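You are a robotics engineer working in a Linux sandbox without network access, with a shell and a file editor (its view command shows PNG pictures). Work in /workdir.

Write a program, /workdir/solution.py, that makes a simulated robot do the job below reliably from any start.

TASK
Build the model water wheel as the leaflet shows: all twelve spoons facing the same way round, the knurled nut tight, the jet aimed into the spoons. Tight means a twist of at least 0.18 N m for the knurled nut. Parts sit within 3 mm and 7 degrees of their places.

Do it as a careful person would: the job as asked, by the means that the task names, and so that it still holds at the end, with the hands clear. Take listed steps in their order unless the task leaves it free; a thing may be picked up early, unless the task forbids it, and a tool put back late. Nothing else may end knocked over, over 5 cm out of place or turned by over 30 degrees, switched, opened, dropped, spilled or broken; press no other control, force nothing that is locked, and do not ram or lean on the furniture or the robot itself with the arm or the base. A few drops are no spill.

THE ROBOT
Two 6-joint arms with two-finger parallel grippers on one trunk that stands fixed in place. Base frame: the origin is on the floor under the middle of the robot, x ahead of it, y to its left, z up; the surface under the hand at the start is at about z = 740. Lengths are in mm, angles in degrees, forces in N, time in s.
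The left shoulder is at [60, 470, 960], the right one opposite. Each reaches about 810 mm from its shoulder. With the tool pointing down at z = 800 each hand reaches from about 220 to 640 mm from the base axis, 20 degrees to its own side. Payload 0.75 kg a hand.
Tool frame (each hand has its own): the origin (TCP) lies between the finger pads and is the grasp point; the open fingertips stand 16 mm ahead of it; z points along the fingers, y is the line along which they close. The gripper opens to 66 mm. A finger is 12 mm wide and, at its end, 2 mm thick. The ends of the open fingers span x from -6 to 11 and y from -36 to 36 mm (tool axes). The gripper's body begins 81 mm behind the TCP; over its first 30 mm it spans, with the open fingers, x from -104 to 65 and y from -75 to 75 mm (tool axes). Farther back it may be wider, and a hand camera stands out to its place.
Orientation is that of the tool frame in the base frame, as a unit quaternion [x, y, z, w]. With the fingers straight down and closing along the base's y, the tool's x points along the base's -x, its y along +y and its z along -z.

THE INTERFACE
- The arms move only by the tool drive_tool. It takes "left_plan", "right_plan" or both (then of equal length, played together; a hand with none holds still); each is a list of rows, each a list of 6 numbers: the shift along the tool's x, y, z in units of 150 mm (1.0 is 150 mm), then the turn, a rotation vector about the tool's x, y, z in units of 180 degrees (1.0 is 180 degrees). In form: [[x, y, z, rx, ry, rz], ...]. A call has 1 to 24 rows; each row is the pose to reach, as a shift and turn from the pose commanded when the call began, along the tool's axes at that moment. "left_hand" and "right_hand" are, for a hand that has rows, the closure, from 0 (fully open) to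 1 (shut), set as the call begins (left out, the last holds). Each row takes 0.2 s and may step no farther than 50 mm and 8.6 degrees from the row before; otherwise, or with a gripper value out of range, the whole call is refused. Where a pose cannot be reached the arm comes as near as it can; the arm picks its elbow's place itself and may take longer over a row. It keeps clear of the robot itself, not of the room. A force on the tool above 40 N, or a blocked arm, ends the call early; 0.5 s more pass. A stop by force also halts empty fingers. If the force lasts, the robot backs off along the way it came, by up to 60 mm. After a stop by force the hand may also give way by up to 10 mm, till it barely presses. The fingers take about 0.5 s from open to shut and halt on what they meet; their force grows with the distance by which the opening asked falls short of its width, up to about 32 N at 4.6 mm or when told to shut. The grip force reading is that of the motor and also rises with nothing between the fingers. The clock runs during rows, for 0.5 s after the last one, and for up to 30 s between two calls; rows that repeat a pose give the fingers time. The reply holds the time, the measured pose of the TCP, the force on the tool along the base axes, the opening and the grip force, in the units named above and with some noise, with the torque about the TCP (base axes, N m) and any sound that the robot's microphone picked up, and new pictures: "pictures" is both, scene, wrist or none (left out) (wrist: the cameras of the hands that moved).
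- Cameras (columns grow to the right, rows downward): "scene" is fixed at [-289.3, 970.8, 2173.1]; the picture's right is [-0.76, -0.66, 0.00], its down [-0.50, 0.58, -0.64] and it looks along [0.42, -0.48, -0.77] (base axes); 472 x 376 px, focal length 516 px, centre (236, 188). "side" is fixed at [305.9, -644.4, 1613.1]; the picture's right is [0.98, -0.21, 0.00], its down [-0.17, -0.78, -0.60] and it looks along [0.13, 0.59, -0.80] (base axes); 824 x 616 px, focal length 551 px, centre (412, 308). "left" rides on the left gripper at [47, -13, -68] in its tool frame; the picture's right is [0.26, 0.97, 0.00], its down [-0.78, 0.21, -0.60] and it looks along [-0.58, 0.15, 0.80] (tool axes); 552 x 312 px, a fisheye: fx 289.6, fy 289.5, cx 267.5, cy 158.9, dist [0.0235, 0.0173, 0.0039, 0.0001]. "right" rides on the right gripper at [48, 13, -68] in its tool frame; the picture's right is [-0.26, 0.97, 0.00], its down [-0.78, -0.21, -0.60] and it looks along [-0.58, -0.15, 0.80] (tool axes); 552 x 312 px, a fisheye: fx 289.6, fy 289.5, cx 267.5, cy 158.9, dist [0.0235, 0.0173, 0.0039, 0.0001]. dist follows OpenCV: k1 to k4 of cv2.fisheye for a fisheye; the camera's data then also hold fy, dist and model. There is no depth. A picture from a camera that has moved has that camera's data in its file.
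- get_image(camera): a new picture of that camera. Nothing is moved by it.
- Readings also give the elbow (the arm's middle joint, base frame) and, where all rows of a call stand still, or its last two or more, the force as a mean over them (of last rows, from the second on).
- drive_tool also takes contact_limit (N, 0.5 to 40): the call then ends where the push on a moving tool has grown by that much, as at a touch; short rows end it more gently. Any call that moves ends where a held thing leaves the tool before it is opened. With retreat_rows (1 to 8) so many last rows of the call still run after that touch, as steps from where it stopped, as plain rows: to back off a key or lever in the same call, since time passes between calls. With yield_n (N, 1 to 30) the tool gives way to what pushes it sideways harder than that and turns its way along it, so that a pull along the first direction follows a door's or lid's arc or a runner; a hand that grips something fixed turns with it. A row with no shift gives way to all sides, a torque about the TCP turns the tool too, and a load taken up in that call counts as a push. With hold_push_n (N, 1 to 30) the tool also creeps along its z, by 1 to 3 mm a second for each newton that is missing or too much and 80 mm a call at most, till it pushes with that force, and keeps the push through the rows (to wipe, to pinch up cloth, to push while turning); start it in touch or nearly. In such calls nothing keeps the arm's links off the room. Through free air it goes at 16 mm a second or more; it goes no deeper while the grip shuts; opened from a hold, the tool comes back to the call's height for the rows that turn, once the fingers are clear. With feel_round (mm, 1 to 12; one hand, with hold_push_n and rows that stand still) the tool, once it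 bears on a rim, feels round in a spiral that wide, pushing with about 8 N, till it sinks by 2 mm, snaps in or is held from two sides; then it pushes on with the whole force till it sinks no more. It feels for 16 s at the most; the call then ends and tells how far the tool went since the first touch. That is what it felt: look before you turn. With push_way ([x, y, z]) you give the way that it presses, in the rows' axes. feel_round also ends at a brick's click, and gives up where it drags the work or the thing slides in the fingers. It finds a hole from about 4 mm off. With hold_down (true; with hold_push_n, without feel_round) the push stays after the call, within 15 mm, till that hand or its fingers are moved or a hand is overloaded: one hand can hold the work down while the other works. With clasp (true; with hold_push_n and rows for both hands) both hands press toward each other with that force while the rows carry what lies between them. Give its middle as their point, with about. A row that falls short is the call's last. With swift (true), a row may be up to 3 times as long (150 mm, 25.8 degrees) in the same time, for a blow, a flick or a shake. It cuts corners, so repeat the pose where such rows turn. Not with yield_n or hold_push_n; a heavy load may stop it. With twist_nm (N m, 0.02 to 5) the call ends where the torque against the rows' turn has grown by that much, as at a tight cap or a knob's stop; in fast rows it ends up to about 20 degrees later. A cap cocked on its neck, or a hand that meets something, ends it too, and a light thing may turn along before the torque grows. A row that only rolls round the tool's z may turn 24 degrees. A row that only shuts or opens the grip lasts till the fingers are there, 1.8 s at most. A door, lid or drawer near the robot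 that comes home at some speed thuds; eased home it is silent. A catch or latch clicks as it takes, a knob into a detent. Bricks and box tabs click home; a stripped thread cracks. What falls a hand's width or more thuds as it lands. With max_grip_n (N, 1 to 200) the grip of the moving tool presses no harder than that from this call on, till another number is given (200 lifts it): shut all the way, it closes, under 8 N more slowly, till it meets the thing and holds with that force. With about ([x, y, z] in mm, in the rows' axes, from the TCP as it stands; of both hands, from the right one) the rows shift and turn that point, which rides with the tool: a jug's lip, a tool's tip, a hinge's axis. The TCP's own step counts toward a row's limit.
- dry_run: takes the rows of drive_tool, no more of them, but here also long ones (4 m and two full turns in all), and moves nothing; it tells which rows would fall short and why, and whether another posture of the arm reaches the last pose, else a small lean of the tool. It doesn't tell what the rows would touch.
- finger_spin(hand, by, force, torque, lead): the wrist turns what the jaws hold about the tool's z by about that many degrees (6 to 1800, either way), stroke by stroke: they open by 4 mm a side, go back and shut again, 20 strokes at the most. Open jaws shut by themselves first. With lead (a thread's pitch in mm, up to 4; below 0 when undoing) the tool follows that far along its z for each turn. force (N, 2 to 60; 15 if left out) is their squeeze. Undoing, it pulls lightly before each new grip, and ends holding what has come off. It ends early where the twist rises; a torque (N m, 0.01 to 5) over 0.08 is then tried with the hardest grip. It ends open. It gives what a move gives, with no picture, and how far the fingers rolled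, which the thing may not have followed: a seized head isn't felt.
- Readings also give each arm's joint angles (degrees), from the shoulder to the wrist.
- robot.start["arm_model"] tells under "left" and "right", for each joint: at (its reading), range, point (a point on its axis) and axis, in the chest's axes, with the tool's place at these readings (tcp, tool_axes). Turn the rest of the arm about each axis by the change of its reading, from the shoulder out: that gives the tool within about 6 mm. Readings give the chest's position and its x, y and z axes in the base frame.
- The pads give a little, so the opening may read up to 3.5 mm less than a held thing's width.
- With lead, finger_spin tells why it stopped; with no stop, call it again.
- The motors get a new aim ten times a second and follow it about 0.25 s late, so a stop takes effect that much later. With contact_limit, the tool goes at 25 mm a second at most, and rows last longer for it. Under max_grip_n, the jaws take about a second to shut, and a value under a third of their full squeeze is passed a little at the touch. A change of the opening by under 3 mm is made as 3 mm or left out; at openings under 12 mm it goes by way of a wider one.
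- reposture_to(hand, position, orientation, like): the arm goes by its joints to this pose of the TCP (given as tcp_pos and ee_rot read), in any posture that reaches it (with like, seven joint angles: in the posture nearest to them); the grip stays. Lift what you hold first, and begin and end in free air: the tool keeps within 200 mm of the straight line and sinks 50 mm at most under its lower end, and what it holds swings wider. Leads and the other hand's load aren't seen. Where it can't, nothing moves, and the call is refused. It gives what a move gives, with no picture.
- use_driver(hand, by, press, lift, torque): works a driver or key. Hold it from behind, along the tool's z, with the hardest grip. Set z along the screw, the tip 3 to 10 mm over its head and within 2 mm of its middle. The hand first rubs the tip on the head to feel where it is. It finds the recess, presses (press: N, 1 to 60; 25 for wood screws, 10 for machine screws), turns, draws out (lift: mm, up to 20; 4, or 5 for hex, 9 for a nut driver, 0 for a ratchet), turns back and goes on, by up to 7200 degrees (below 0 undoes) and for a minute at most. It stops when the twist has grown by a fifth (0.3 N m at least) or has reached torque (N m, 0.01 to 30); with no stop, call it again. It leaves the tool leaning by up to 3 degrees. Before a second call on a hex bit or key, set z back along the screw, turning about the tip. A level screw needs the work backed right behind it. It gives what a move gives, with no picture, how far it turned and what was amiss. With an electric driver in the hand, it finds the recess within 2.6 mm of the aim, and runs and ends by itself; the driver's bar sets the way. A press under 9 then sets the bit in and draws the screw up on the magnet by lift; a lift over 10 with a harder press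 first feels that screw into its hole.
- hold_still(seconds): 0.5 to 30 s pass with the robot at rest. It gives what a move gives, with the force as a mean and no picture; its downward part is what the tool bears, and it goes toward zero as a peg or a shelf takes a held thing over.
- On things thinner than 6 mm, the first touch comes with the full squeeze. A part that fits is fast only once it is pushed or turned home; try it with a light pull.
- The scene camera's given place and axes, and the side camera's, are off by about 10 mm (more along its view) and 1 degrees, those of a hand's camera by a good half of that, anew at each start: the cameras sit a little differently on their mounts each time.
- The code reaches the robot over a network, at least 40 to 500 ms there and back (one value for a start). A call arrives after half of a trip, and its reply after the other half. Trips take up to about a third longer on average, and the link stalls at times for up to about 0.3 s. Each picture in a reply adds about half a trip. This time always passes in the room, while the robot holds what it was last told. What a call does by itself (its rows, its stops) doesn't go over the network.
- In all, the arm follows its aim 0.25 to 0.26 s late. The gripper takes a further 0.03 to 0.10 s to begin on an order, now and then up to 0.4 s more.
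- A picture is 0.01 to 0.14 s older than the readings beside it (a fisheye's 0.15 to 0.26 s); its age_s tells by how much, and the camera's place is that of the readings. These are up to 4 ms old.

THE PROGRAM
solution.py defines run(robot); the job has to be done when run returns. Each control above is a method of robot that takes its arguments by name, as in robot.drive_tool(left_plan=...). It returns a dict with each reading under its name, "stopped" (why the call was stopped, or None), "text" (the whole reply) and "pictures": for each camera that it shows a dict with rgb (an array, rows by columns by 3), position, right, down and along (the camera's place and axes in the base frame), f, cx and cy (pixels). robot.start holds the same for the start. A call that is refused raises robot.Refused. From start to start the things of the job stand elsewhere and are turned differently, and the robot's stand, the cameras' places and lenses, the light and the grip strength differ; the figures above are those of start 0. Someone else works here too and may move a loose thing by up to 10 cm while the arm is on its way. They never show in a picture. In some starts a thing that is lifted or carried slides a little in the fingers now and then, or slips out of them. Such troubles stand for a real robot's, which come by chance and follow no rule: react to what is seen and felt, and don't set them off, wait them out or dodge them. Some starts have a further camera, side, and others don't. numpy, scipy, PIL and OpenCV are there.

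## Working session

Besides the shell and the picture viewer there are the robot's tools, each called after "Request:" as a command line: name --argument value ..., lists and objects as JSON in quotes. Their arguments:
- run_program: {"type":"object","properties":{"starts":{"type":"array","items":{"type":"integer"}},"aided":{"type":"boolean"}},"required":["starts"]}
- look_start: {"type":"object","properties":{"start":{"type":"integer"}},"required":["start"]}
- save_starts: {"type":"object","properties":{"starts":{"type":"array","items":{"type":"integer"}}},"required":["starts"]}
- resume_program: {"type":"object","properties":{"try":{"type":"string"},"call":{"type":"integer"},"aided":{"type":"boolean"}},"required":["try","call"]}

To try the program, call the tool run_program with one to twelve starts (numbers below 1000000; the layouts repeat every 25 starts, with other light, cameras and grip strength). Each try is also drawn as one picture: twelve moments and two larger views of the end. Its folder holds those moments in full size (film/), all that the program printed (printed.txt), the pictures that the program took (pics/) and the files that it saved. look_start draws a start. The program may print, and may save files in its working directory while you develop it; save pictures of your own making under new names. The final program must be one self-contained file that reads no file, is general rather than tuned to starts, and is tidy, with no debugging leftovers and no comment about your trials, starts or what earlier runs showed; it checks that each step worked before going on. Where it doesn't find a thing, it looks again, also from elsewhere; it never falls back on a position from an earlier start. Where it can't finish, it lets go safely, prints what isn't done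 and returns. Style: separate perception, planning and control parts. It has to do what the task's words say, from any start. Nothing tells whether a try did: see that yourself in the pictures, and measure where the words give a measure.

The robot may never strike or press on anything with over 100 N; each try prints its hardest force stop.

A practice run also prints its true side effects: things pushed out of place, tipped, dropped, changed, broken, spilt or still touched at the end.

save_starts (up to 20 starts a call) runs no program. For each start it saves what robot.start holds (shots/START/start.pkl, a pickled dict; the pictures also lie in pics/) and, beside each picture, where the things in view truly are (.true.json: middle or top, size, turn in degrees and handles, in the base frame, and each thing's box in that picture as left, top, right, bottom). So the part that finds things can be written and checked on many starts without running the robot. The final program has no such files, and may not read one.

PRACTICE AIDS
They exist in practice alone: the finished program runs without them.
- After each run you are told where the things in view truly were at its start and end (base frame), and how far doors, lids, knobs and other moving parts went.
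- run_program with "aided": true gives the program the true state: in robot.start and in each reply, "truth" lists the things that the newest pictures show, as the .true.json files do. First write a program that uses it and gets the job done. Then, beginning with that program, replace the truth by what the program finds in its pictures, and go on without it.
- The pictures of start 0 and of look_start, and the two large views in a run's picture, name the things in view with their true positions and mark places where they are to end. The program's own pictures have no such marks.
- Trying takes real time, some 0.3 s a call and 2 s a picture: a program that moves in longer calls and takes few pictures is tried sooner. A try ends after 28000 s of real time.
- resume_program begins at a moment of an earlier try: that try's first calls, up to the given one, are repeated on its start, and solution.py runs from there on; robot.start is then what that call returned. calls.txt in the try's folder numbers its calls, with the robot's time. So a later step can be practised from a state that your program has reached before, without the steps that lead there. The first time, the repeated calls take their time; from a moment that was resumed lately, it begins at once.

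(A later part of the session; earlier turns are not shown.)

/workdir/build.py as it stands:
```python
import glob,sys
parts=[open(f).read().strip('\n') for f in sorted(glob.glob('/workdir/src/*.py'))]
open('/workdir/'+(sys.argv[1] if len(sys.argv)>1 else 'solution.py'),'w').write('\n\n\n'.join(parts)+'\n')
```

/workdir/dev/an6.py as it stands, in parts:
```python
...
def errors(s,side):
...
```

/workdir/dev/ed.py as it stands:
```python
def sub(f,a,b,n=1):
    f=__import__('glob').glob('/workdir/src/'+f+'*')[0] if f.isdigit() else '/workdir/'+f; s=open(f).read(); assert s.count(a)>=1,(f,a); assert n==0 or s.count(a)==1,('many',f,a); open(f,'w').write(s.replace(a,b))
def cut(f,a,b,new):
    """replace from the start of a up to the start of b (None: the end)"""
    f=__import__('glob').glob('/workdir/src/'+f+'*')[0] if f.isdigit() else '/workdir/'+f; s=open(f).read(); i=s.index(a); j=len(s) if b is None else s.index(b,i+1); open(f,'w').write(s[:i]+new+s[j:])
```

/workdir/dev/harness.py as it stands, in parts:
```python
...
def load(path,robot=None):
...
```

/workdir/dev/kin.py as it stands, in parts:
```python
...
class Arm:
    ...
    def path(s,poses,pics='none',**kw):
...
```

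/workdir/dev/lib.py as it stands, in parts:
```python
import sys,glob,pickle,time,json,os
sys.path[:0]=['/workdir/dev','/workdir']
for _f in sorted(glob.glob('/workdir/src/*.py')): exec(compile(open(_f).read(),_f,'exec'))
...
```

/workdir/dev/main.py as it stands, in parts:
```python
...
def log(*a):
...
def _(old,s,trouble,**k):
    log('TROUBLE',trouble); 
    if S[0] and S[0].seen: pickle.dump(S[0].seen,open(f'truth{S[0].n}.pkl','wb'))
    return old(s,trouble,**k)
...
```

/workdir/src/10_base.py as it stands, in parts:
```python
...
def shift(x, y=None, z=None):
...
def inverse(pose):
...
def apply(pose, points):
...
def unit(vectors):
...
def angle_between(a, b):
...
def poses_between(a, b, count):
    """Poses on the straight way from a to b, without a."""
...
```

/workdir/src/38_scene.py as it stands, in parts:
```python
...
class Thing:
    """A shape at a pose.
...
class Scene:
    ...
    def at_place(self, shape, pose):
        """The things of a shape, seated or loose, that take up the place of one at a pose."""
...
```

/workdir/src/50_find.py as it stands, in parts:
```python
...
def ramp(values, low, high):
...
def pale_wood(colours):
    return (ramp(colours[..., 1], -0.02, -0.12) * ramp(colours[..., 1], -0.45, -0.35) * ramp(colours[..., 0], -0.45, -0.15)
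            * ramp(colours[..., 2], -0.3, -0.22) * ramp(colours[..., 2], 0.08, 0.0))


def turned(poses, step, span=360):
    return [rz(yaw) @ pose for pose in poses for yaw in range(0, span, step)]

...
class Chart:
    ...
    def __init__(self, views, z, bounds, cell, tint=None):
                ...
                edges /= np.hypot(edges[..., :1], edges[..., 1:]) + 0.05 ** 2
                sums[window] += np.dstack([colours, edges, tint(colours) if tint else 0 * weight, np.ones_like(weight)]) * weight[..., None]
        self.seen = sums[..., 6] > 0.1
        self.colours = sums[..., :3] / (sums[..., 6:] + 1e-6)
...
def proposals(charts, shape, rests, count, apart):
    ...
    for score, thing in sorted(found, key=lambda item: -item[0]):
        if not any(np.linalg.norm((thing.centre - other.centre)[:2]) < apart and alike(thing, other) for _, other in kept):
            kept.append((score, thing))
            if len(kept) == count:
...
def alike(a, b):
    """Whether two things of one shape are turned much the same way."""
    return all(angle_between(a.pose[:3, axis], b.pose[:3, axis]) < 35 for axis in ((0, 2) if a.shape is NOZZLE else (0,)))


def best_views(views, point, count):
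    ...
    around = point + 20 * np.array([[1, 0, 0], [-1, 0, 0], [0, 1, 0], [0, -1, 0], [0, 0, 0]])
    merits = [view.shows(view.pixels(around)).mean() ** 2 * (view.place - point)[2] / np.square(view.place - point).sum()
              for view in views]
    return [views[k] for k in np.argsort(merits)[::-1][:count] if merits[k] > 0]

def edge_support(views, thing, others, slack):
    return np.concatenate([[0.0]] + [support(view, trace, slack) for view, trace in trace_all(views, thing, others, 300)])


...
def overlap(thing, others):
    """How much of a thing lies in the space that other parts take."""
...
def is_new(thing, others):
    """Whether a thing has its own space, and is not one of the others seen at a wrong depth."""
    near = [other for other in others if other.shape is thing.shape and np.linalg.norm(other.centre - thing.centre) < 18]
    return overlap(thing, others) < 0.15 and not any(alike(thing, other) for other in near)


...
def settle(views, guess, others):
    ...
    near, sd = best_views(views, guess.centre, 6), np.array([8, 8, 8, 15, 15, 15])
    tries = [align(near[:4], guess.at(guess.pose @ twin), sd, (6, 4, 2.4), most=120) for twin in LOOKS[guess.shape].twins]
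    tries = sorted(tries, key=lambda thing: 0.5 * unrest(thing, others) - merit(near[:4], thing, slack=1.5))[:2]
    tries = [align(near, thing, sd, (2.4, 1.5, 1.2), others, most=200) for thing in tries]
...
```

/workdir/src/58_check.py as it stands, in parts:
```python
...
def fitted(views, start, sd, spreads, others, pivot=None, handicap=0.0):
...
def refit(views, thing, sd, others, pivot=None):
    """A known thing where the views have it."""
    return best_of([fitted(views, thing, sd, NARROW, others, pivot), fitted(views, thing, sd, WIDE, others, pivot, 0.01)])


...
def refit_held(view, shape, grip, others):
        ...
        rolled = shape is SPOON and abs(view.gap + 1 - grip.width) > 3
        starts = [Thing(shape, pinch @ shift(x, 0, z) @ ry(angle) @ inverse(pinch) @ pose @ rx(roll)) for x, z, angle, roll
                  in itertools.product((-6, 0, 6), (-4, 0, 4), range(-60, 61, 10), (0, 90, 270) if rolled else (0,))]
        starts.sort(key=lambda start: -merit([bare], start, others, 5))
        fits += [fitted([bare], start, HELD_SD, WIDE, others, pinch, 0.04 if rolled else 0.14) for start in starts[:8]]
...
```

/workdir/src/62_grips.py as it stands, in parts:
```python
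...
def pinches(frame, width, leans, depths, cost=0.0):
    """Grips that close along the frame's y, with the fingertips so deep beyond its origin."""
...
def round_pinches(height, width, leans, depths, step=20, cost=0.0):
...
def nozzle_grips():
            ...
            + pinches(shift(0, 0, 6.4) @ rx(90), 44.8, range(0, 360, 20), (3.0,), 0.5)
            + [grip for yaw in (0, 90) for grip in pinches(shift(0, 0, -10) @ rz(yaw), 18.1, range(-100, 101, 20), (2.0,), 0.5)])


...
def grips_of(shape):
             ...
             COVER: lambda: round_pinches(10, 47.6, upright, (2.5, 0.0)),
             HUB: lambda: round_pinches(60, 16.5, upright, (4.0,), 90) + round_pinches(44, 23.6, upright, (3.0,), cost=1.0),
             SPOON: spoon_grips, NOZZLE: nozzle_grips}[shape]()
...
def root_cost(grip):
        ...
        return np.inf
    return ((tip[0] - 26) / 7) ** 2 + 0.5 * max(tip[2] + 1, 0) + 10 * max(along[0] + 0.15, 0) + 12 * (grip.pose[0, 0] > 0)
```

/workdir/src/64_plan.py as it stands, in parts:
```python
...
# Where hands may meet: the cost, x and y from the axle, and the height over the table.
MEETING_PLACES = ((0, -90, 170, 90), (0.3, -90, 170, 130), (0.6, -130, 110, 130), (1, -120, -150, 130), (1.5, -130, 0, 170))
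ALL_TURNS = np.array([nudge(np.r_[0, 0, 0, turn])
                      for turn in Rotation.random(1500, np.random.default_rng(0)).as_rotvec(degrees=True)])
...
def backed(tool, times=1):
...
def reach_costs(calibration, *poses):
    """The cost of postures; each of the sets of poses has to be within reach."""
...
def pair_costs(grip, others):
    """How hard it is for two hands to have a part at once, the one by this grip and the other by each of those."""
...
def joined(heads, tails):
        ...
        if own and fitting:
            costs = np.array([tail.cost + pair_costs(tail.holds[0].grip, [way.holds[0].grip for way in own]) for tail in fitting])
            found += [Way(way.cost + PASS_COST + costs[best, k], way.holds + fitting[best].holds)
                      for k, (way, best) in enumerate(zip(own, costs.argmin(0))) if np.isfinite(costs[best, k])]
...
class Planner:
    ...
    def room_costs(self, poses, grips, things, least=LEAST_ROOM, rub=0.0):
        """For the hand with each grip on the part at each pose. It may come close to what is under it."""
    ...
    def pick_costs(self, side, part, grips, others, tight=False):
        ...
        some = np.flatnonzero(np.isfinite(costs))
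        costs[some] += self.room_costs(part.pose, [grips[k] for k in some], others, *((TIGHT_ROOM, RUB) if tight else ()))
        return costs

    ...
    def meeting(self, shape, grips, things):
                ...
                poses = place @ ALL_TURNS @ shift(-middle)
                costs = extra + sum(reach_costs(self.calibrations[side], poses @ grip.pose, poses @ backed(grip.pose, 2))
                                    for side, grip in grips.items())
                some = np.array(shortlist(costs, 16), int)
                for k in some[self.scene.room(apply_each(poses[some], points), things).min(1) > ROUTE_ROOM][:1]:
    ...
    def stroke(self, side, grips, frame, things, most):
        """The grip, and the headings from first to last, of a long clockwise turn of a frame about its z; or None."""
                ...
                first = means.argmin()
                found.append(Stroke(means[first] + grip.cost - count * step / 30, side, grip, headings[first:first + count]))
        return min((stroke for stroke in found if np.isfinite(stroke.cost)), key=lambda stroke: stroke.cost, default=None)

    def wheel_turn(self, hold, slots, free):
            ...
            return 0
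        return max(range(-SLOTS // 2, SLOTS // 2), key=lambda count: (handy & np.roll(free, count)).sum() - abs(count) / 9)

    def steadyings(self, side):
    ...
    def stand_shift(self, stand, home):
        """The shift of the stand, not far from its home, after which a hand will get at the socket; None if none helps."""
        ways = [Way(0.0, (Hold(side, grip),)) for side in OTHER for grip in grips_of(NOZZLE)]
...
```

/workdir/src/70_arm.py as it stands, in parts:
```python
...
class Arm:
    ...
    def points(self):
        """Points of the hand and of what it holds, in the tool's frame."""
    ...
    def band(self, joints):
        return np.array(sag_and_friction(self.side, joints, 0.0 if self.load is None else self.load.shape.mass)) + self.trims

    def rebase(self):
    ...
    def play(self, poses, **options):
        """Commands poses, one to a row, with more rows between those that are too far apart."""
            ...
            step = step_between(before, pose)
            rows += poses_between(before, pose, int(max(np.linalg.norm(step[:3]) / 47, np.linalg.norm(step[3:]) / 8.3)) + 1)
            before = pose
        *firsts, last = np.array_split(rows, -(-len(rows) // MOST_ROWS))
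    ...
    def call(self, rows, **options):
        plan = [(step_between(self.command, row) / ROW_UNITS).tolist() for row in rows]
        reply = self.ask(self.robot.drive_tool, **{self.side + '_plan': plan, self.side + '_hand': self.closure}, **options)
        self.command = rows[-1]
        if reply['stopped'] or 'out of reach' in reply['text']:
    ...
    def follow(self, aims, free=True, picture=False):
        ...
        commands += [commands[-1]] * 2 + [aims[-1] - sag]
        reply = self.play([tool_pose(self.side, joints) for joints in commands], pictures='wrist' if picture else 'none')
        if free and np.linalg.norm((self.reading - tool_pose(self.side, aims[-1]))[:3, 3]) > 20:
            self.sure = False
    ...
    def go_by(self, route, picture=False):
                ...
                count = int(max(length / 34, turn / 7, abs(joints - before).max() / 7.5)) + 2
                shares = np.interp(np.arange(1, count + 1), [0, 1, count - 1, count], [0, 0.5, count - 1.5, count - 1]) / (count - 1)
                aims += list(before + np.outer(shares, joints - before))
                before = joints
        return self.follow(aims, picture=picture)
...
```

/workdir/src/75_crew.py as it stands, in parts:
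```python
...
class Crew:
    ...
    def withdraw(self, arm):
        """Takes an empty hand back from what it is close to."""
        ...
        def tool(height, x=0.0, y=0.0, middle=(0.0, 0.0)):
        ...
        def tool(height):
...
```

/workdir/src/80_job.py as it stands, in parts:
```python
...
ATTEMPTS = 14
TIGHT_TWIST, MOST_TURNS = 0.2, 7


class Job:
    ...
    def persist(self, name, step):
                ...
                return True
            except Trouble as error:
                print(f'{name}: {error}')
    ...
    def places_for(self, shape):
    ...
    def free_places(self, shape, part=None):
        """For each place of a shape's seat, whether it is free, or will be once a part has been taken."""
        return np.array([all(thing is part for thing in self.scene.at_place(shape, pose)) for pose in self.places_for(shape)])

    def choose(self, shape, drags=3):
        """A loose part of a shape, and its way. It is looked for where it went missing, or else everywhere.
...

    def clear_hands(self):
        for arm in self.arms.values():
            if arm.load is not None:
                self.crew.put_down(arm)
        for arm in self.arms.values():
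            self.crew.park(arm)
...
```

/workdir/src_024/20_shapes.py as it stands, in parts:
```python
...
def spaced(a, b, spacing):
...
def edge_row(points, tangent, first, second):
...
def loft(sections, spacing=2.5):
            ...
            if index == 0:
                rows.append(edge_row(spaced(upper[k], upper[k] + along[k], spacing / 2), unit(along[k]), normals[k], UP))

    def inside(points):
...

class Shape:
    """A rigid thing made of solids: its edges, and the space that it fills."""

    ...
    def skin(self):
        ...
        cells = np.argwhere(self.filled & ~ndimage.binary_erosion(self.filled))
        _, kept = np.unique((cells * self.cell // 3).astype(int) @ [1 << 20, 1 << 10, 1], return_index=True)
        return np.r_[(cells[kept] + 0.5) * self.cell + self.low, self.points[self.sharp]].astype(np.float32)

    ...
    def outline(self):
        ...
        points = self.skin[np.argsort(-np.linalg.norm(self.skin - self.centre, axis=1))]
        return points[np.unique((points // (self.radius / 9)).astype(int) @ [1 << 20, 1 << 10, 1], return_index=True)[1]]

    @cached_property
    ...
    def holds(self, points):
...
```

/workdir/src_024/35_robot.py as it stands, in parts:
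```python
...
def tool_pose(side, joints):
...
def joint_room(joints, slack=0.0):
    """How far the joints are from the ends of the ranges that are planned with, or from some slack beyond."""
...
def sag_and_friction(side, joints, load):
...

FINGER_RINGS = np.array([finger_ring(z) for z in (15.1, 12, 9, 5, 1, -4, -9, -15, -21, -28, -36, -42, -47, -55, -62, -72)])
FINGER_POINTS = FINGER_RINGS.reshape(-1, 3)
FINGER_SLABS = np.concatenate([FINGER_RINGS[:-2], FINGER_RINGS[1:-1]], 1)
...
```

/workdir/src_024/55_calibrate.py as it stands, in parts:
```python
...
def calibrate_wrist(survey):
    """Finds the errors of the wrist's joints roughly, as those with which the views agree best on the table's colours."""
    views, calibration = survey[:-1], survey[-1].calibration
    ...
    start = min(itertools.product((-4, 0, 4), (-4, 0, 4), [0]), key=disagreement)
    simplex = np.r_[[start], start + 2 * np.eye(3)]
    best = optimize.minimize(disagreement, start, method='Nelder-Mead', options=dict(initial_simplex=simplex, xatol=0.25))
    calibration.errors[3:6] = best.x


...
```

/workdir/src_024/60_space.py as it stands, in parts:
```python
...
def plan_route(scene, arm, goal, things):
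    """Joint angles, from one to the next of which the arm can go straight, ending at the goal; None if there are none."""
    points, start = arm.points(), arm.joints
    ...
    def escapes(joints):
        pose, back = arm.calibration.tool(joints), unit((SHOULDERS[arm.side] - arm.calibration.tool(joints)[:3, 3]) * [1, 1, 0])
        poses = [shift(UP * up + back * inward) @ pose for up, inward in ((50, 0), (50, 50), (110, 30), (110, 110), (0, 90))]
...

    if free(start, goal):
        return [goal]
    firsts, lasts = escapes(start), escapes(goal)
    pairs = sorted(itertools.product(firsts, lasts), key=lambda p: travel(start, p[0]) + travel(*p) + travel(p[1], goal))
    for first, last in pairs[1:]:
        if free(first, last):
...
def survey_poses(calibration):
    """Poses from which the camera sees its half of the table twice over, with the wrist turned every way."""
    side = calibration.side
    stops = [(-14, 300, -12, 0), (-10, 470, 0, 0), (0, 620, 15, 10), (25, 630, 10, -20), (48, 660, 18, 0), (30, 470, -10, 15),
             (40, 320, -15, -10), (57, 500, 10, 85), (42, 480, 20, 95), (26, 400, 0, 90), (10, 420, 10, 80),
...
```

```bash
cd /workdir; pkill -f dry.py; cat > /tmp/e5.py <<'EOF'
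import sys; sys.path[:0]=['/workdir/dev']
from ed import *
sub('20',"""                rows.append(edge_row(spaced(upper[k], upper[k] + along[k], spacing / 2), unit(along[k]), normals[k], UP))
""","""                rim = spaced(upper[k], upper[k] + along[k], spacing / 2)
                rows.append(edge_row(rim, unit(along[k]), normals[k], UP))
""")
sub('20',"""        return points[np.unique((points // (self.radius / 9)).astype(int) @ [1 << 20, 1 << 10, 1], return_index=True)[1]]
""","""        return points[one_per_cell(points, self.radius / 9)]
""")
sub('20',"""        _, kept = np.unique((cells * self.cell // 3).astype(int) @ [1 << 20, 1 << 10, 1], return_index=True)
""","""        kept = one_per_cell(cells * self.cell, 3)
""")
sub('20',"class Shape:\n",'''def one_per_cell(points, size):
    """The number of the first point in each cell of a grid."""
    return np.unique((points // size).astype(int) @ [1 << 20, 1 << 10, 1], return_index=True)[1]


class Shape:
''')
sub('35',"FINGER_RINGS = np.array([finger_ring(z) for z in (15.1,","FINGER_RINGS = np.array([finger_ring(z)\n                         for z in (15.1,")
cut('50',"    return (ramp(colours[..., 1], -0.02, -0.12)","def turned(",'''    light, red, yellow = np.moveaxis(colours, -1, 0)
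    return (ramp(red, -0.02, -0.12) * ramp(red, -0.45, -0.35) * ramp(light, -0.45, -0.15)
            * ramp(yellow, -0.3, -0.22) * ramp(yellow, 0.08, 0.0))


''')
sub('50',"""                sums[window] += np.dstack([colours, edges, tint(colours) if tint else 0 * weight, np.ones_like(weight)]) * weight[..., None]
""","""                layers = [colours, edges, tint(colours) if tint else 0 * weight, np.ones_like(weight)]
                sums[window] += np.dstack(layers) * weight[..., None]
""")
sub('50',"""        if not any(np.linalg.norm((thing.centre - other.centre)[:2]) < apart and alike(thing, other) for _, other in kept):
""","""        near = [other for _, other in kept if np.linalg.norm((thing.centre - other.centre)[:2]) < apart]
        if not any(alike(thing, other) for other in near):
""")
sub('50',"""    return all(angle_between(a.pose[:3, axis], b.pose[:3, axis]) < 35 for axis in ((0, 2) if a.shape is NOZZLE else (0,)))
""","""    axes = (0, 2) if a.shape is NOZZLE else (0,)
    return all(angle_between(a.pose[:3, axis], b.pose[:3, axis]) < 35 for axis in axes)
""")
sub('50',"""    merits = [view.shows(view.pixels(around)).mean() ** 2 * (view.place - point)[2] / np.square(view.place - point).sum()
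              for view in views]
""","""    merits = [view.shows(view.pixels(around)).mean() ** 2 * (view.place - point)[2]
              / np.square(view.place - point).sum() for view in views]
""")
sub('50',"""    return np.concatenate([[0.0]] + [support(view, trace, slack) for view, trace in trace_all(views, thing, others, 300)])
""","""    traces = trace_all(views, thing, others, 300)
    return np.concatenate([[0.0]] + [support(view, trace, slack) for view, trace in traces])
""")
sub('50',"""    near = [other for other in others if other.shape is thing.shape and np.linalg.norm(other.centre - thing.centre) < 18]
    return overlap(thing, others) < 0.15 and not any(alike(thing, other) for other in near)
""","""    near = [other for other in others if np.linalg.norm(other.centre - thing.centre) < 18]
    return overlap(thing, others) < 0.15 and not any(other.shape is thing.shape and alike(thing, other) for other in near)
""".replace("    return overlap(thing, others) < 0.15 and not any(other.shape is thing.shape and alike(thing, other) for other in near)\n","    doubled = any(other.shape is thing.shape and alike(thing, other) for other in near)\n    return overlap(thing, others) < 0.15 and not doubled\n"))
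sub('50',"(6, 4, 2.4), most=120) for twin in LOOKS","(6, 4, 2.4), most=120)\n             for twin in LOOKS")
sub('55',"Finds the errors of the wrist's joints roughly, as those with which the views agree best on the table's colours.","Finds the errors of the wrist's joints roughly: with them, the views agree best on the table's colours.")
sub('55',"""    simplex = np.r_[[start], start + 2 * np.eye(3)]
    best = optimize.minimize(disagreement, start, method='Nelder-Mead', options=dict(initial_simplex=simplex, xatol=0.25))
    calibration.errors[3:6] = best.x
""","""    options = dict(initial_simplex=np.r_[[start], start + 2 * np.eye(3)], xatol=0.25)
    calibration.errors[3:6] = optimize.minimize(disagreement, start, method='Nelder-Mead', options=options).x
""")
sub('58',"NARROW, others, pivot), fitted(","NARROW, others, pivot),\n                    fitted(")
sub('58',"""        starts = [Thing(shape, pinch @ shift(x, 0, z) @ ry(angle) @ inverse(pinch) @ pose @ rx(roll)) for x, z, angle, roll
                  in itertools.product((-6, 0, 6), (-4, 0, 4), range(-60, 61, 10), (0, 90, 270) if rolled else (0,))]
""","""        slides = itertools.product((-6, 0, 6), (-4, 0, 4), range(-60, 61, 10), (0, 90, 270) if rolled else (0,))
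        starts = [Thing(shape, pinch @ shift(x, 0, z) @ ry(angle) @ inverse(pinch) @ pose @ rx(roll))
                  for x, z, angle, roll in slides]
""")
sub('60',"Joint angles, from one to the next of which the arm can go straight, ending at the goal; None if there are none.","Joint angles, from one to the next of which the arm can go straight, ending at the goal; or None.")
cut('60',"        pose, back = arm.calibration.tool(joints)","    if free(start, goal):","""        pose = arm.calibration.tool(joints)
        back = unit((SHOULDERS[arm.side] - pose[:3, 3]) * [1, 1, 0])
        poses = [shift(UP * up + back * inward) @ pose
                 for up, inward in ((50, 0), (50, 50), (110, 30), (110, 110), (0, 90))]
        vias = arm.calibration.rough_joints(poses + [shift(UP * 60) @ pose @ shift(0, 0, -60), pose @ shift(0, 0, -70)])
        return [joints] + [via for via in vias if joint_room(via) > 0 and free(joints, via)]

""")
sub('60',"""    firsts, lasts = escapes(start), escapes(goal)
    pairs = sorted(itertools.product(firsts, lasts), key=lambda p: travel(start, p[0]) + travel(*p) + travel(p[1], goal))
""","""    pairs = sorted(itertools.product(escapes(start), escapes(goal)),
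                   key=lambda pair: travel(start, pair[0]) + travel(*pair) + travel(pair[1], goal))
""")
cut('60',"    side = calibration.side\n    stops",None,"""    side, foot = calibration.side, shift(SHOULDERS[calibration.side] * [1, 1, 0])
    stops = [(-14, 300, -12, 0), (-10, 470, 0, 0), (0, 620, 15, 10), (25, 630, 10, -20), (48, 660, 18, 0),
             (30, 470, -10, 15), (40, 320, -15, -10), (57, 500, 10, 85), (42, 480, 20, 95), (26, 400, 0, 90),
             (10, 420, 10, 80), (-8, 290, 12, 160), (-2, 450, 30, 165), (14, 570, 35, 165), (30, 400, 25, 165),
             (48, 580, 35, 160), (38, 560, 15, -100), (6, 440, 10, -90)]
    return [viewpoint(calibration, apply(foot @ rz(INWARD[side] * bearing), [reach, 0, TABLE]), 250, lean,
                      INWARD[side] * roll) for bearing, reach, lean, roll in stops]
""")
sub('62',"[grip for yaw in (0, 90) for grip in pinches(","[grip for yaw in (0, 90)\n               for grip in pinches(")
sub('62',"HUB: lambda: round_pinches(60, 16.5, upright, (4.0,), 90) + round_pinches(44, 23.6, upright, (3.0,), cost=1.0),","HUB: lambda: (round_pinches(60, 16.5, upright, (4.0,), 90)\n                           + round_pinches(44, 23.6, upright, (3.0,), cost=1.0)),")
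sub('62',"    return ((tip[0] - 26) / 7) ** 2 + 0.5 * max(tip[2] + 1, 0) + 10 * max(along[0] + 0.15, 0) + 12 * (grip.pose[0, 0] > 0)","    unseen = grip.pose[0, 0] > 0\n    return ((tip[0] - 26) / 7) ** 2 + 0.5 * max(tip[2] + 1, 0) + 10 * max(along[0] + 0.15, 0) + 12 * unseen")
sub('64',"(1, -120, -150, 130), (1.5","(1, -120, -150, 130),\n                  (1.5")
sub('64',"""            costs = np.array([tail.cost + pair_costs(tail.holds[0].grip, [way.holds[0].grip for way in own]) for tail in fitting])
""","""            grips = [way.holds[0].grip for way in own]
            costs = np.array([tail.cost + pair_costs(tail.holds[0].grip, grips) for tail in fitting])
""")
sub('64',"""        costs[some] += self.room_costs(part.pose, [grips[k] for k in some], others, *((TIGHT_ROOM, RUB) if tight else ()))
""","""        least, rub = (TIGHT_ROOM, RUB) if tight else (LEAST_ROOM, 0.0)
        costs[some] += self.room_costs(part.pose, [grips[k] for k in some], others, least, rub)
""")
sub('64',"""                costs = extra + sum(reach_costs(self.calibrations[side], poses @ grip.pose, poses @ backed(grip.pose, 2))
                                    for side, grip in grips.items())
""","""                costs = sum((reach_costs(self.calibrations[side], poses @ grip.pose, poses @ backed(grip.pose, 2))
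                             for side, grip in grips.items()), extra)
""")
sub('64',"""                found.append(Stroke(means[first] + grip.cost - count * step / 30, side, grip, headings[first:first + count]))
        return min((stroke for stroke in found if np.isfinite(stroke.cost)), key=lambda stroke: stroke.cost, default=None)
""","""                cost = means[first] + grip.cost - count * step / 30
                found += [Stroke(cost, side, grip, headings[first:first + count])] if np.isfinite(cost) else []
        return min(found, key=lambda stroke: stroke.cost, default=None)
""")
sub('64',"SLOTS // 2), key=lambda count: (handy","SLOTS // 2),\n                   key=lambda count: (handy")
sub('64',"after which a hand will get at the socket; None if none helps.","after which a hand will get at the socket; or None.")
sub('70',"""        return np.array(sag_and_friction(self.side, joints, 0.0 if self.load is None else self.load.shape.mass)) + self.trims
""","""        mass = 0.0 if self.load is None else self.load.shape.mass
        return np.array(sag_and_friction(self.side, joints, mass)) + self.trims
""")
sub('70',"""            rows += poses_between(before, pose, int(max(np.linalg.norm(step[:3]) / 47, np.linalg.norm(step[3:]) / 8.3)) + 1)
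""","""            count = int(max(np.linalg.norm(step[:3]) / 47, np.linalg.norm(step[3:]) / 8.3)) + 1
            rows += poses_between(before, pose, count)
""")
sub('70',"""        reply = self.ask(self.robot.drive_tool, **{self.side + '_plan': plan, self.side + '_hand': self.closure}, **options)
""","""        orders = {self.side + '_plan': plan, self.side + '_hand': self.closure}
        reply = self.ask(self.robot.drive_tool, **orders, **options)
""")
sub('70',"""        reply = self.play([tool_pose(self.side, joints) for joints in commands], pictures='wrist' if picture else 'none')
""","""        poses = [tool_pose(self.side, joints) for joints in commands]
        reply = self.play(poses, pictures='wrist' if picture else 'none')
""")
sub('70',"""                shares = np.interp(np.arange(1, count + 1), [0, 1, count - 1, count], [0, 0.5, count - 1.5, count - 1]) / (count - 1)
                aims += list(before + np.outer(shares, joints - before))
""","""                shares = np.minimum(np.arange(count) + 0.5, count - 1) / (count - 1)
                aims += list(before + np.outer(shares, joints - before))
""")
sub('80',"""        return np.array([all(thing is part for thing in self.scene.at_place(shape, pose)) for pose in self.places_for(shape)])
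""","""        return np.array([all(thing is part for thing in self.scene.at_place(shape, pose))
                         for pose in self.places_for(shape)])
""")
sub('80',"            except Trouble as error:","            except (Trouble, *RECKONING_ERRORS) as error:")
sub('80',"TIGHT_TWIST, MOST_TURNS = 0.2, 7\n","TIGHT_TWIST, MOST_TURNS = 0.2, 7\nRECKONING_ERRORS = (ArithmeticError, LookupError, ValueError, cv2.error)\n")
sub('80','''    def clear_hands(self):
        for arm in self.arms.values():
            if arm''','''    def clear_hands(self):
        for arm in self.arms.values():
            self.crew.withdraw(arm)
        for arm in self.arms.values():
            if arm''')
sub('dev/main.py',"    log('TROUBLE',trouble); \n","    log('TROUBLE',trouble,*([] if isinstance(trouble,Trouble) else ['EXC']+traceback.format_exception(trouble)[-3:]))\n")
EOF
python3 /tmp/e5.py; awk 'length>120{print FILENAME":"FNR": "$0}' src/*.py; python3 -c "
import numpy as np
for count in (2,3,7): print(np.interp(np.arange(1, count + 1), [0, 1, count - 1, count], [0, 0.5, count - 1.5, count - 1]) / (count - 1), np.minimum(np.arange(count) + 0.5, count - 1) / (count - 1))"; python3 build.py v/built.py; export OMP_NUM_THREADS=1 OPENBLAS_NUM_THREADS=1; cd dev; python3 dry.py 20 21 | cut -c1-200 & python3 dry.py 22 23 | cut -c1-200; wait; python3 t50.py
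```

```text
[0.5 1. ] [0.5 1. ]
[0.25 0.75 1.  ] [0.25 0.75 1.  ]
[0.08333333 0.25       0.41666667 0.58333333 0.75       0.91666667
 1.        ] [0.08333333 0.25       0.41666667 0.58333333 0.75       0.91666667
 1.        ]
22 31s calls 784 rows 7223 pics 211 turns 2 ! draw [-39.5 -14.4   0. ] [-39.1 -14.3   0. ]; ! drag l [632.  355.  745.8] [-12.5  21.7   0. ] cost 2.1 [-0.   0.  -5.1] [-12.5  21.7  -5.1] -> [0. 0. 0.]
23 19s calls 672 rows 6264 pics 188 turns 2 
20 42s calls 759 rows 7014 pics 204 turns 3 
21 33s calls 732 rows 6848 pics 207 turns 3 ! drag l [288.7 151.7 745.9] [-12.5  21.7   0. ] cost 0.7 [-0.  0. -5.] [-12.5  21.7  -5. ] -> [0. 0. 0.]; ! drag l [298.4 352.1 748.2] [-12.5  21.7   0. ] 
[(array([351.05, 199.03, 749.32]), np.float64(0.9344621189320705))]
[(array([353.53, 199.18, 748.46]), np.float64(0.7108192195611436))]
[(array([351.05, 199.03, 749.32]), np.float64(0.9344621189320705))]
[(array([351.05, 199.03, 749.32]), np.float64(0.9344621189320705))]
```

```bash
cd /workdir && cat dev/go.sh && cat dev/main.py && wc -l src/*.py
```

```text
#!/bin/bash
# go.sh [resume ck] [upto]
printf "import sys; sys.path[:0]=['/workdir/dev']\nfrom main import start\ndef run(robot): start(robot,%s,%s)\n" "$([ -n "$1" ] && echo "'$1'" || echo None)" "${2:-99}" > /workdir/solution.py
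"""dev runner: the real Job with logging, snapshots, checkpoints. RESUME='run_dir/ck_x.pkl' resumes."""
from lib import *
import lib, copyreg, traceback, resource
def _shape(name,k): return [v for v in vars(lib).values() if isinstance(v,Shape) and v.name==name][k]
def _red(sh):
    same=[v for v in vars(lib).values() if isinstance(v,Shape) and v.name==sh.name]; return _shape,(sh.name,[id(v) for v in same].index(id(sh)))
copyreg.pickle(Shape,_red)
View.__getstate__=lambda s:{**s.__dict__,'tensors':{},'rgb':None,'free':None}
View.__copy__=lambda s:(lambda v:(v.__dict__.update(s.__dict__),v)[1])(View.__new__(View))
from t9 import wdesc
class Spy:
    def __init__(s,r): s.r=r; s.start=r.start; s.n=0; s.last=r.start; s.seen=None
    def __getstate__(s): return {'n':s.n}
    def __setstate__(s,d): s.__dict__.update(d)
    def __getattr__(s,name):
        if name.startswith('__') or name=='r': raise AttributeError(name)
        if name=='Refused': return s.r.Refused
        def f(**k):
            rep=getattr(s.r,name)(**k); s.n+=1; s.last=rep; s.seen=rep.get('truth') or s.seen
            for w in ('thud','crack','click'):
                if w in rep['text']: log('SOUND',w)
            return rep
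        return f
S=[None]
def log(*a):
    with open('log.txt','a') as f: print(S[0].n if S[0] else 0,*[np.round(x,1) if isinstance(x,np.ndarray) else f'{x:.2f}' if isinstance(x,float) else x for x in a],file=f)
def patch(owner,name):
    def deco(f):
        old=getattr(owner,name); setattr(owner,name,lambda *a,**k:f(old,*a,**k))
    return deco
def caller(skip=('<lambda>','_')):
    return [f.name for f in traceback.extract_stack()[:-1] if '/src/' in f.filename and f.name not in ('<genexpr>','<listcomp>')][-1]
@patch(Arm,'view_of')
def _(old,s,reply):
    v=old(s,reply); v.n=S[0].n; return v
DEPTH=[0]
def record(tag,views,thing,f,others,t,extra='',sd=None):
    st=np.r_[f.centre-thing.centre,step_between(thing.pose,f.pose)[3:]]
    log(' ',tag,thing.shape.name,views[-1].calibration.side[0],len(views),'m',float(f.merit),st,extra,f'{time.process_time()-t:.1f}s')
    if not glob.glob(f'o{S[0].n:04d}_{tag}_{thing.shape.name}*'): cv2.imwrite(f'o{S[0].n:04d}_{tag}_{thing.shape.name}.jpg',overlay(views[-1],f.pieces(),1.5,[o for o in others if o is not thing]),[1,80])
    with open('refits.pkl','ab') as o: pickle.dump((S[0].n,tag,views,thing,sd,list(others),None,f),o)
def deep(old,*a,**k):
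    DEPTH[0]+=1
    try: return old(*a,**k)
    finally: DEPTH[0]-=1
LAST=[None]
@patch(lib,'refit')
def _(old,views,thing,sd,others,pivot=None):
    t=time.process_time(); f=old(views,thing,sd,others,pivot); LAST[0]=f
    if not DEPTH[0]: record(caller().replace('refit_',''),views,thing,f,others,t,sd=sd)
    return f
@patch(lib,'refit_loose')
def _(old,views,part,scene):
    t=time.process_time(); f=deep(old,views,part,scene); record('loose',views,part,f,scene.without(part),t); return f
@patch(lib,'refit_held')
def _(old,view,shape,grip,others):
    t=time.process_time(); f=deep(old,view,shape,grip,others); bare=copy.copy(view); bare.blinds=[]
    record('held',[bare],Thing(shape,view.tool@inverse(grip.pose)),f,others,t,f'gap {view.gap:.1f}',sd=grip); return f
@patch(lib,'either_way')
def _(old,views,part,fit,others):
    t=time.process_time(); top=not DEPTH[0]; f,lead=deep(old,views,part,fit,others); LAST[0]=lead
    if top: record('offered',views,part,f,others,t,f'lead {lead:.0f}')
    return f,lead
@patch(lib,'refit_seated')
def _(old,views,shape,goal,scene):
    t=time.process_time(); f,lead=deep(old,views,shape,goal,scene); record('seated',views,Thing(shape,goal),f,scene.without(*scene.at_place(shape,goal)),t,f'lead {LAST[0]:.0f}'+' OFF'*bool(lead==-np.inf)); return f,lead
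@patch(lib,'refit_base')
def _(old,views,base,scene):
    t=time.process_time(); p=deep(old,views,base,scene); f=LAST[0]
    if p is not None: m=f.merit; f=f.at(p); f.merit=m
    record('base',views,base.at(base.pose),f,scene.without(base),t,'LOST'*(p is None)); return p
@patch(lib,'refit_mat')
def _(old,views,mat,scene):
    p=deep(old,views,mat,scene)
    if p is not mat.pose: log('! mat',mat.shape.name,step_between(mat.pose,p))
    return p
@patch(lib,'filled_slots')
def _(old,signs,before):
    r=old(signs,before); pic=lambda b:''.join('.X'[int(x)] for x in b)
    if (r!=before).any() or (signs*(2*r-1)<-0.2).any(): log('  CENSUS',pic(before),pic(r),signs)
    return r
@patch(Planner,'way')
def _(old,s,shape,*a,**k):
    t=time.process_time(); w=old(s,shape,*a,**k); log('  way',caller()[4:],wdesc(shape,w),f'{time.process_time()-t:.1f}s'); return w
@patch(Crew,'shut')
def _(old,s,arm,grip,*a):
    try: old(s,arm,grip,*a)
    finally: log('  shut',arm.side[0],'gap',float(arm.gap),'of',grip.width)
@patch(Crew,'reach')
def _(old,s,arm,goal):
    try: old(s,arm,goal)
    finally: log('  reach',step_between(arm.pose,goal))
@patch(Crew,'lower')
def _(old,s,arm,goal,entry):
    follow=arm.follow; out=[]
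    def f(aims,*a,**k):
        r=follow(aims,*a,**k); d=apply(inverse(goal),(arm.pose@arm.load.pose)[:3,3]); out.append(('o' if len(aims)>12 else '')+f'{d[0]:.1f},{d[1]:.1f},{(arm.pose@arm.load.pose-goal)[2,3]:.1f}'); return r
    arm.follow=f
    try:
        ok=old(s,arm,goal,entry)
        return ok
    finally: del arm.follow; log('  lower',' '.join(out))
@patch(Crew,'turn_wheel')
def _(old,s,hub,angle): log('  turn_wheel',angle); return old(s,hub,angle)
@patch(Crew,'draw_stand')
def _(old,s,arm,stand,move):
    p=stand.place.copy(); old(s,arm,stand,move); log('! draw',move,stand.place-p)
@patch(Crew,'drag')
def _(old,s,arm,part,drag):
    follow=arm.follow; out=[]
    def f(aims,*a,**k):
        r=follow(aims,*a,**k); out.append(str(np.round((arm.pose-drag.tool)[:3,3],1))); return r
    arm.follow=f; c=part.centre
    try: old(s,arm,part,drag)
    finally: del arm.follow; log('! drag',arm.side[0],c,drag.move,'cost',float(drag.cost),' '.join(out[2:4]),'->',part.centre-c)
@patch(Crew,'put_down')
def _(old,s,arm): log('  put_down'); return old(s,arm)
@patch(Arm,'twist_about')
def _(old,s,p):
    t=old(s,p); TW.append(f'{t*100:.0f}'); return t
TW=[]
@patch(Job,'check_nut')
def _(old,s,*a):
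    g=old(s,*a); log('  nut gap',float(g),'twists',' '.join(TW)); TW.clear(); return g
@patch(lib,'find')
def _(old,views,shape,*a,**k):
    t=time.process_time(); f=old(views,shape,*a,**k); log('  find',shape.name,' '.join(f'{x.merit:.2f}' for x in f),f[0].centre if len(f)==1 else '',f'{time.process_time()-t:.0f}s'); return f
@patch(Job,'choose')
def _(old,s,shape,*a):
    part,way=old(s,shape,*a); log('  chose',shape.name,part.centre); return part,way
@patch(Job,'recover')
def _(old,s,trouble,**k):
    log('TROUBLE',trouble,*([] if isinstance(trouble,Trouble) else ['EXC']+traceback.format_exception(trouble)[-3:]))
    if S[0] and S[0].seen: pickle.dump(S[0].seen,open(f'truth{S[0].n}.pkl','wb'))
    return old(s,trouble,**k)
def start(robot,resume=None,upto=99,spoons=13):
    skip=False
    if resume:
        job,spy,index=pickle.load(open('/workdir/runs/'+resume,'rb')); spy.r=robot; spy.start=spy.last=robot.start; spy.seen=None
    else: spy=Spy(robot); job=Job(spy); index=0
    job.planner.__dict__.setdefault('tried',[])
    S[0]=spy; steps=job.steps(); t0=time.time()
    for k,(name,step) in list(enumerate(steps))[index:upto]:
        if 3<k<17 and (skip or k-3>spoons): continue
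        log('STEP',k,name,f'{time.time()-t0:.0f}s')
        try: ok=job.persist(name,step)
        except Exception: log(traceback.format_exc()); print(traceback.format_exc()[-600:]); ok=False
        skip|=not ok
        if not ok:
            log('FAILED',name); print('NOT DONE',name); job.persist(*steps[-1])
            if k<4: break
        pickle.dump((job,spy,k+1),open(f'ck_{k+1}.pkl','wb'))
    log('END',f'cpu {time.process_time():.0f}s wall {time.time()-t0:.0f}s mem {resource.getrusage(0).ru_maxrss//1024}MB')
   141 src/10_base.py
   243 src/20_shapes.py
    92 src/30_kit.py
   108 src/35_robot.py
   144 src/38_scene.py
   229 src/40_view.py
   274 src/50_find.py
   148 src/55_calibrate.py
   153 src/58_check.py
    99 src/60_space.py
   104 src/62_grips.py
   350 src/64_plan.py
   157 src/70_arm.py
   279 src/75_crew.py
   333 src/80_job.py
  2854 total
```

```bash
cd /workdir && bash dev/go.sh && cat solution.py && cp -r src src_029
```

```text
import sys; sys.path[:0]=['/workdir/dev']
from main import start
def run(robot): start(robot,None,99)
```

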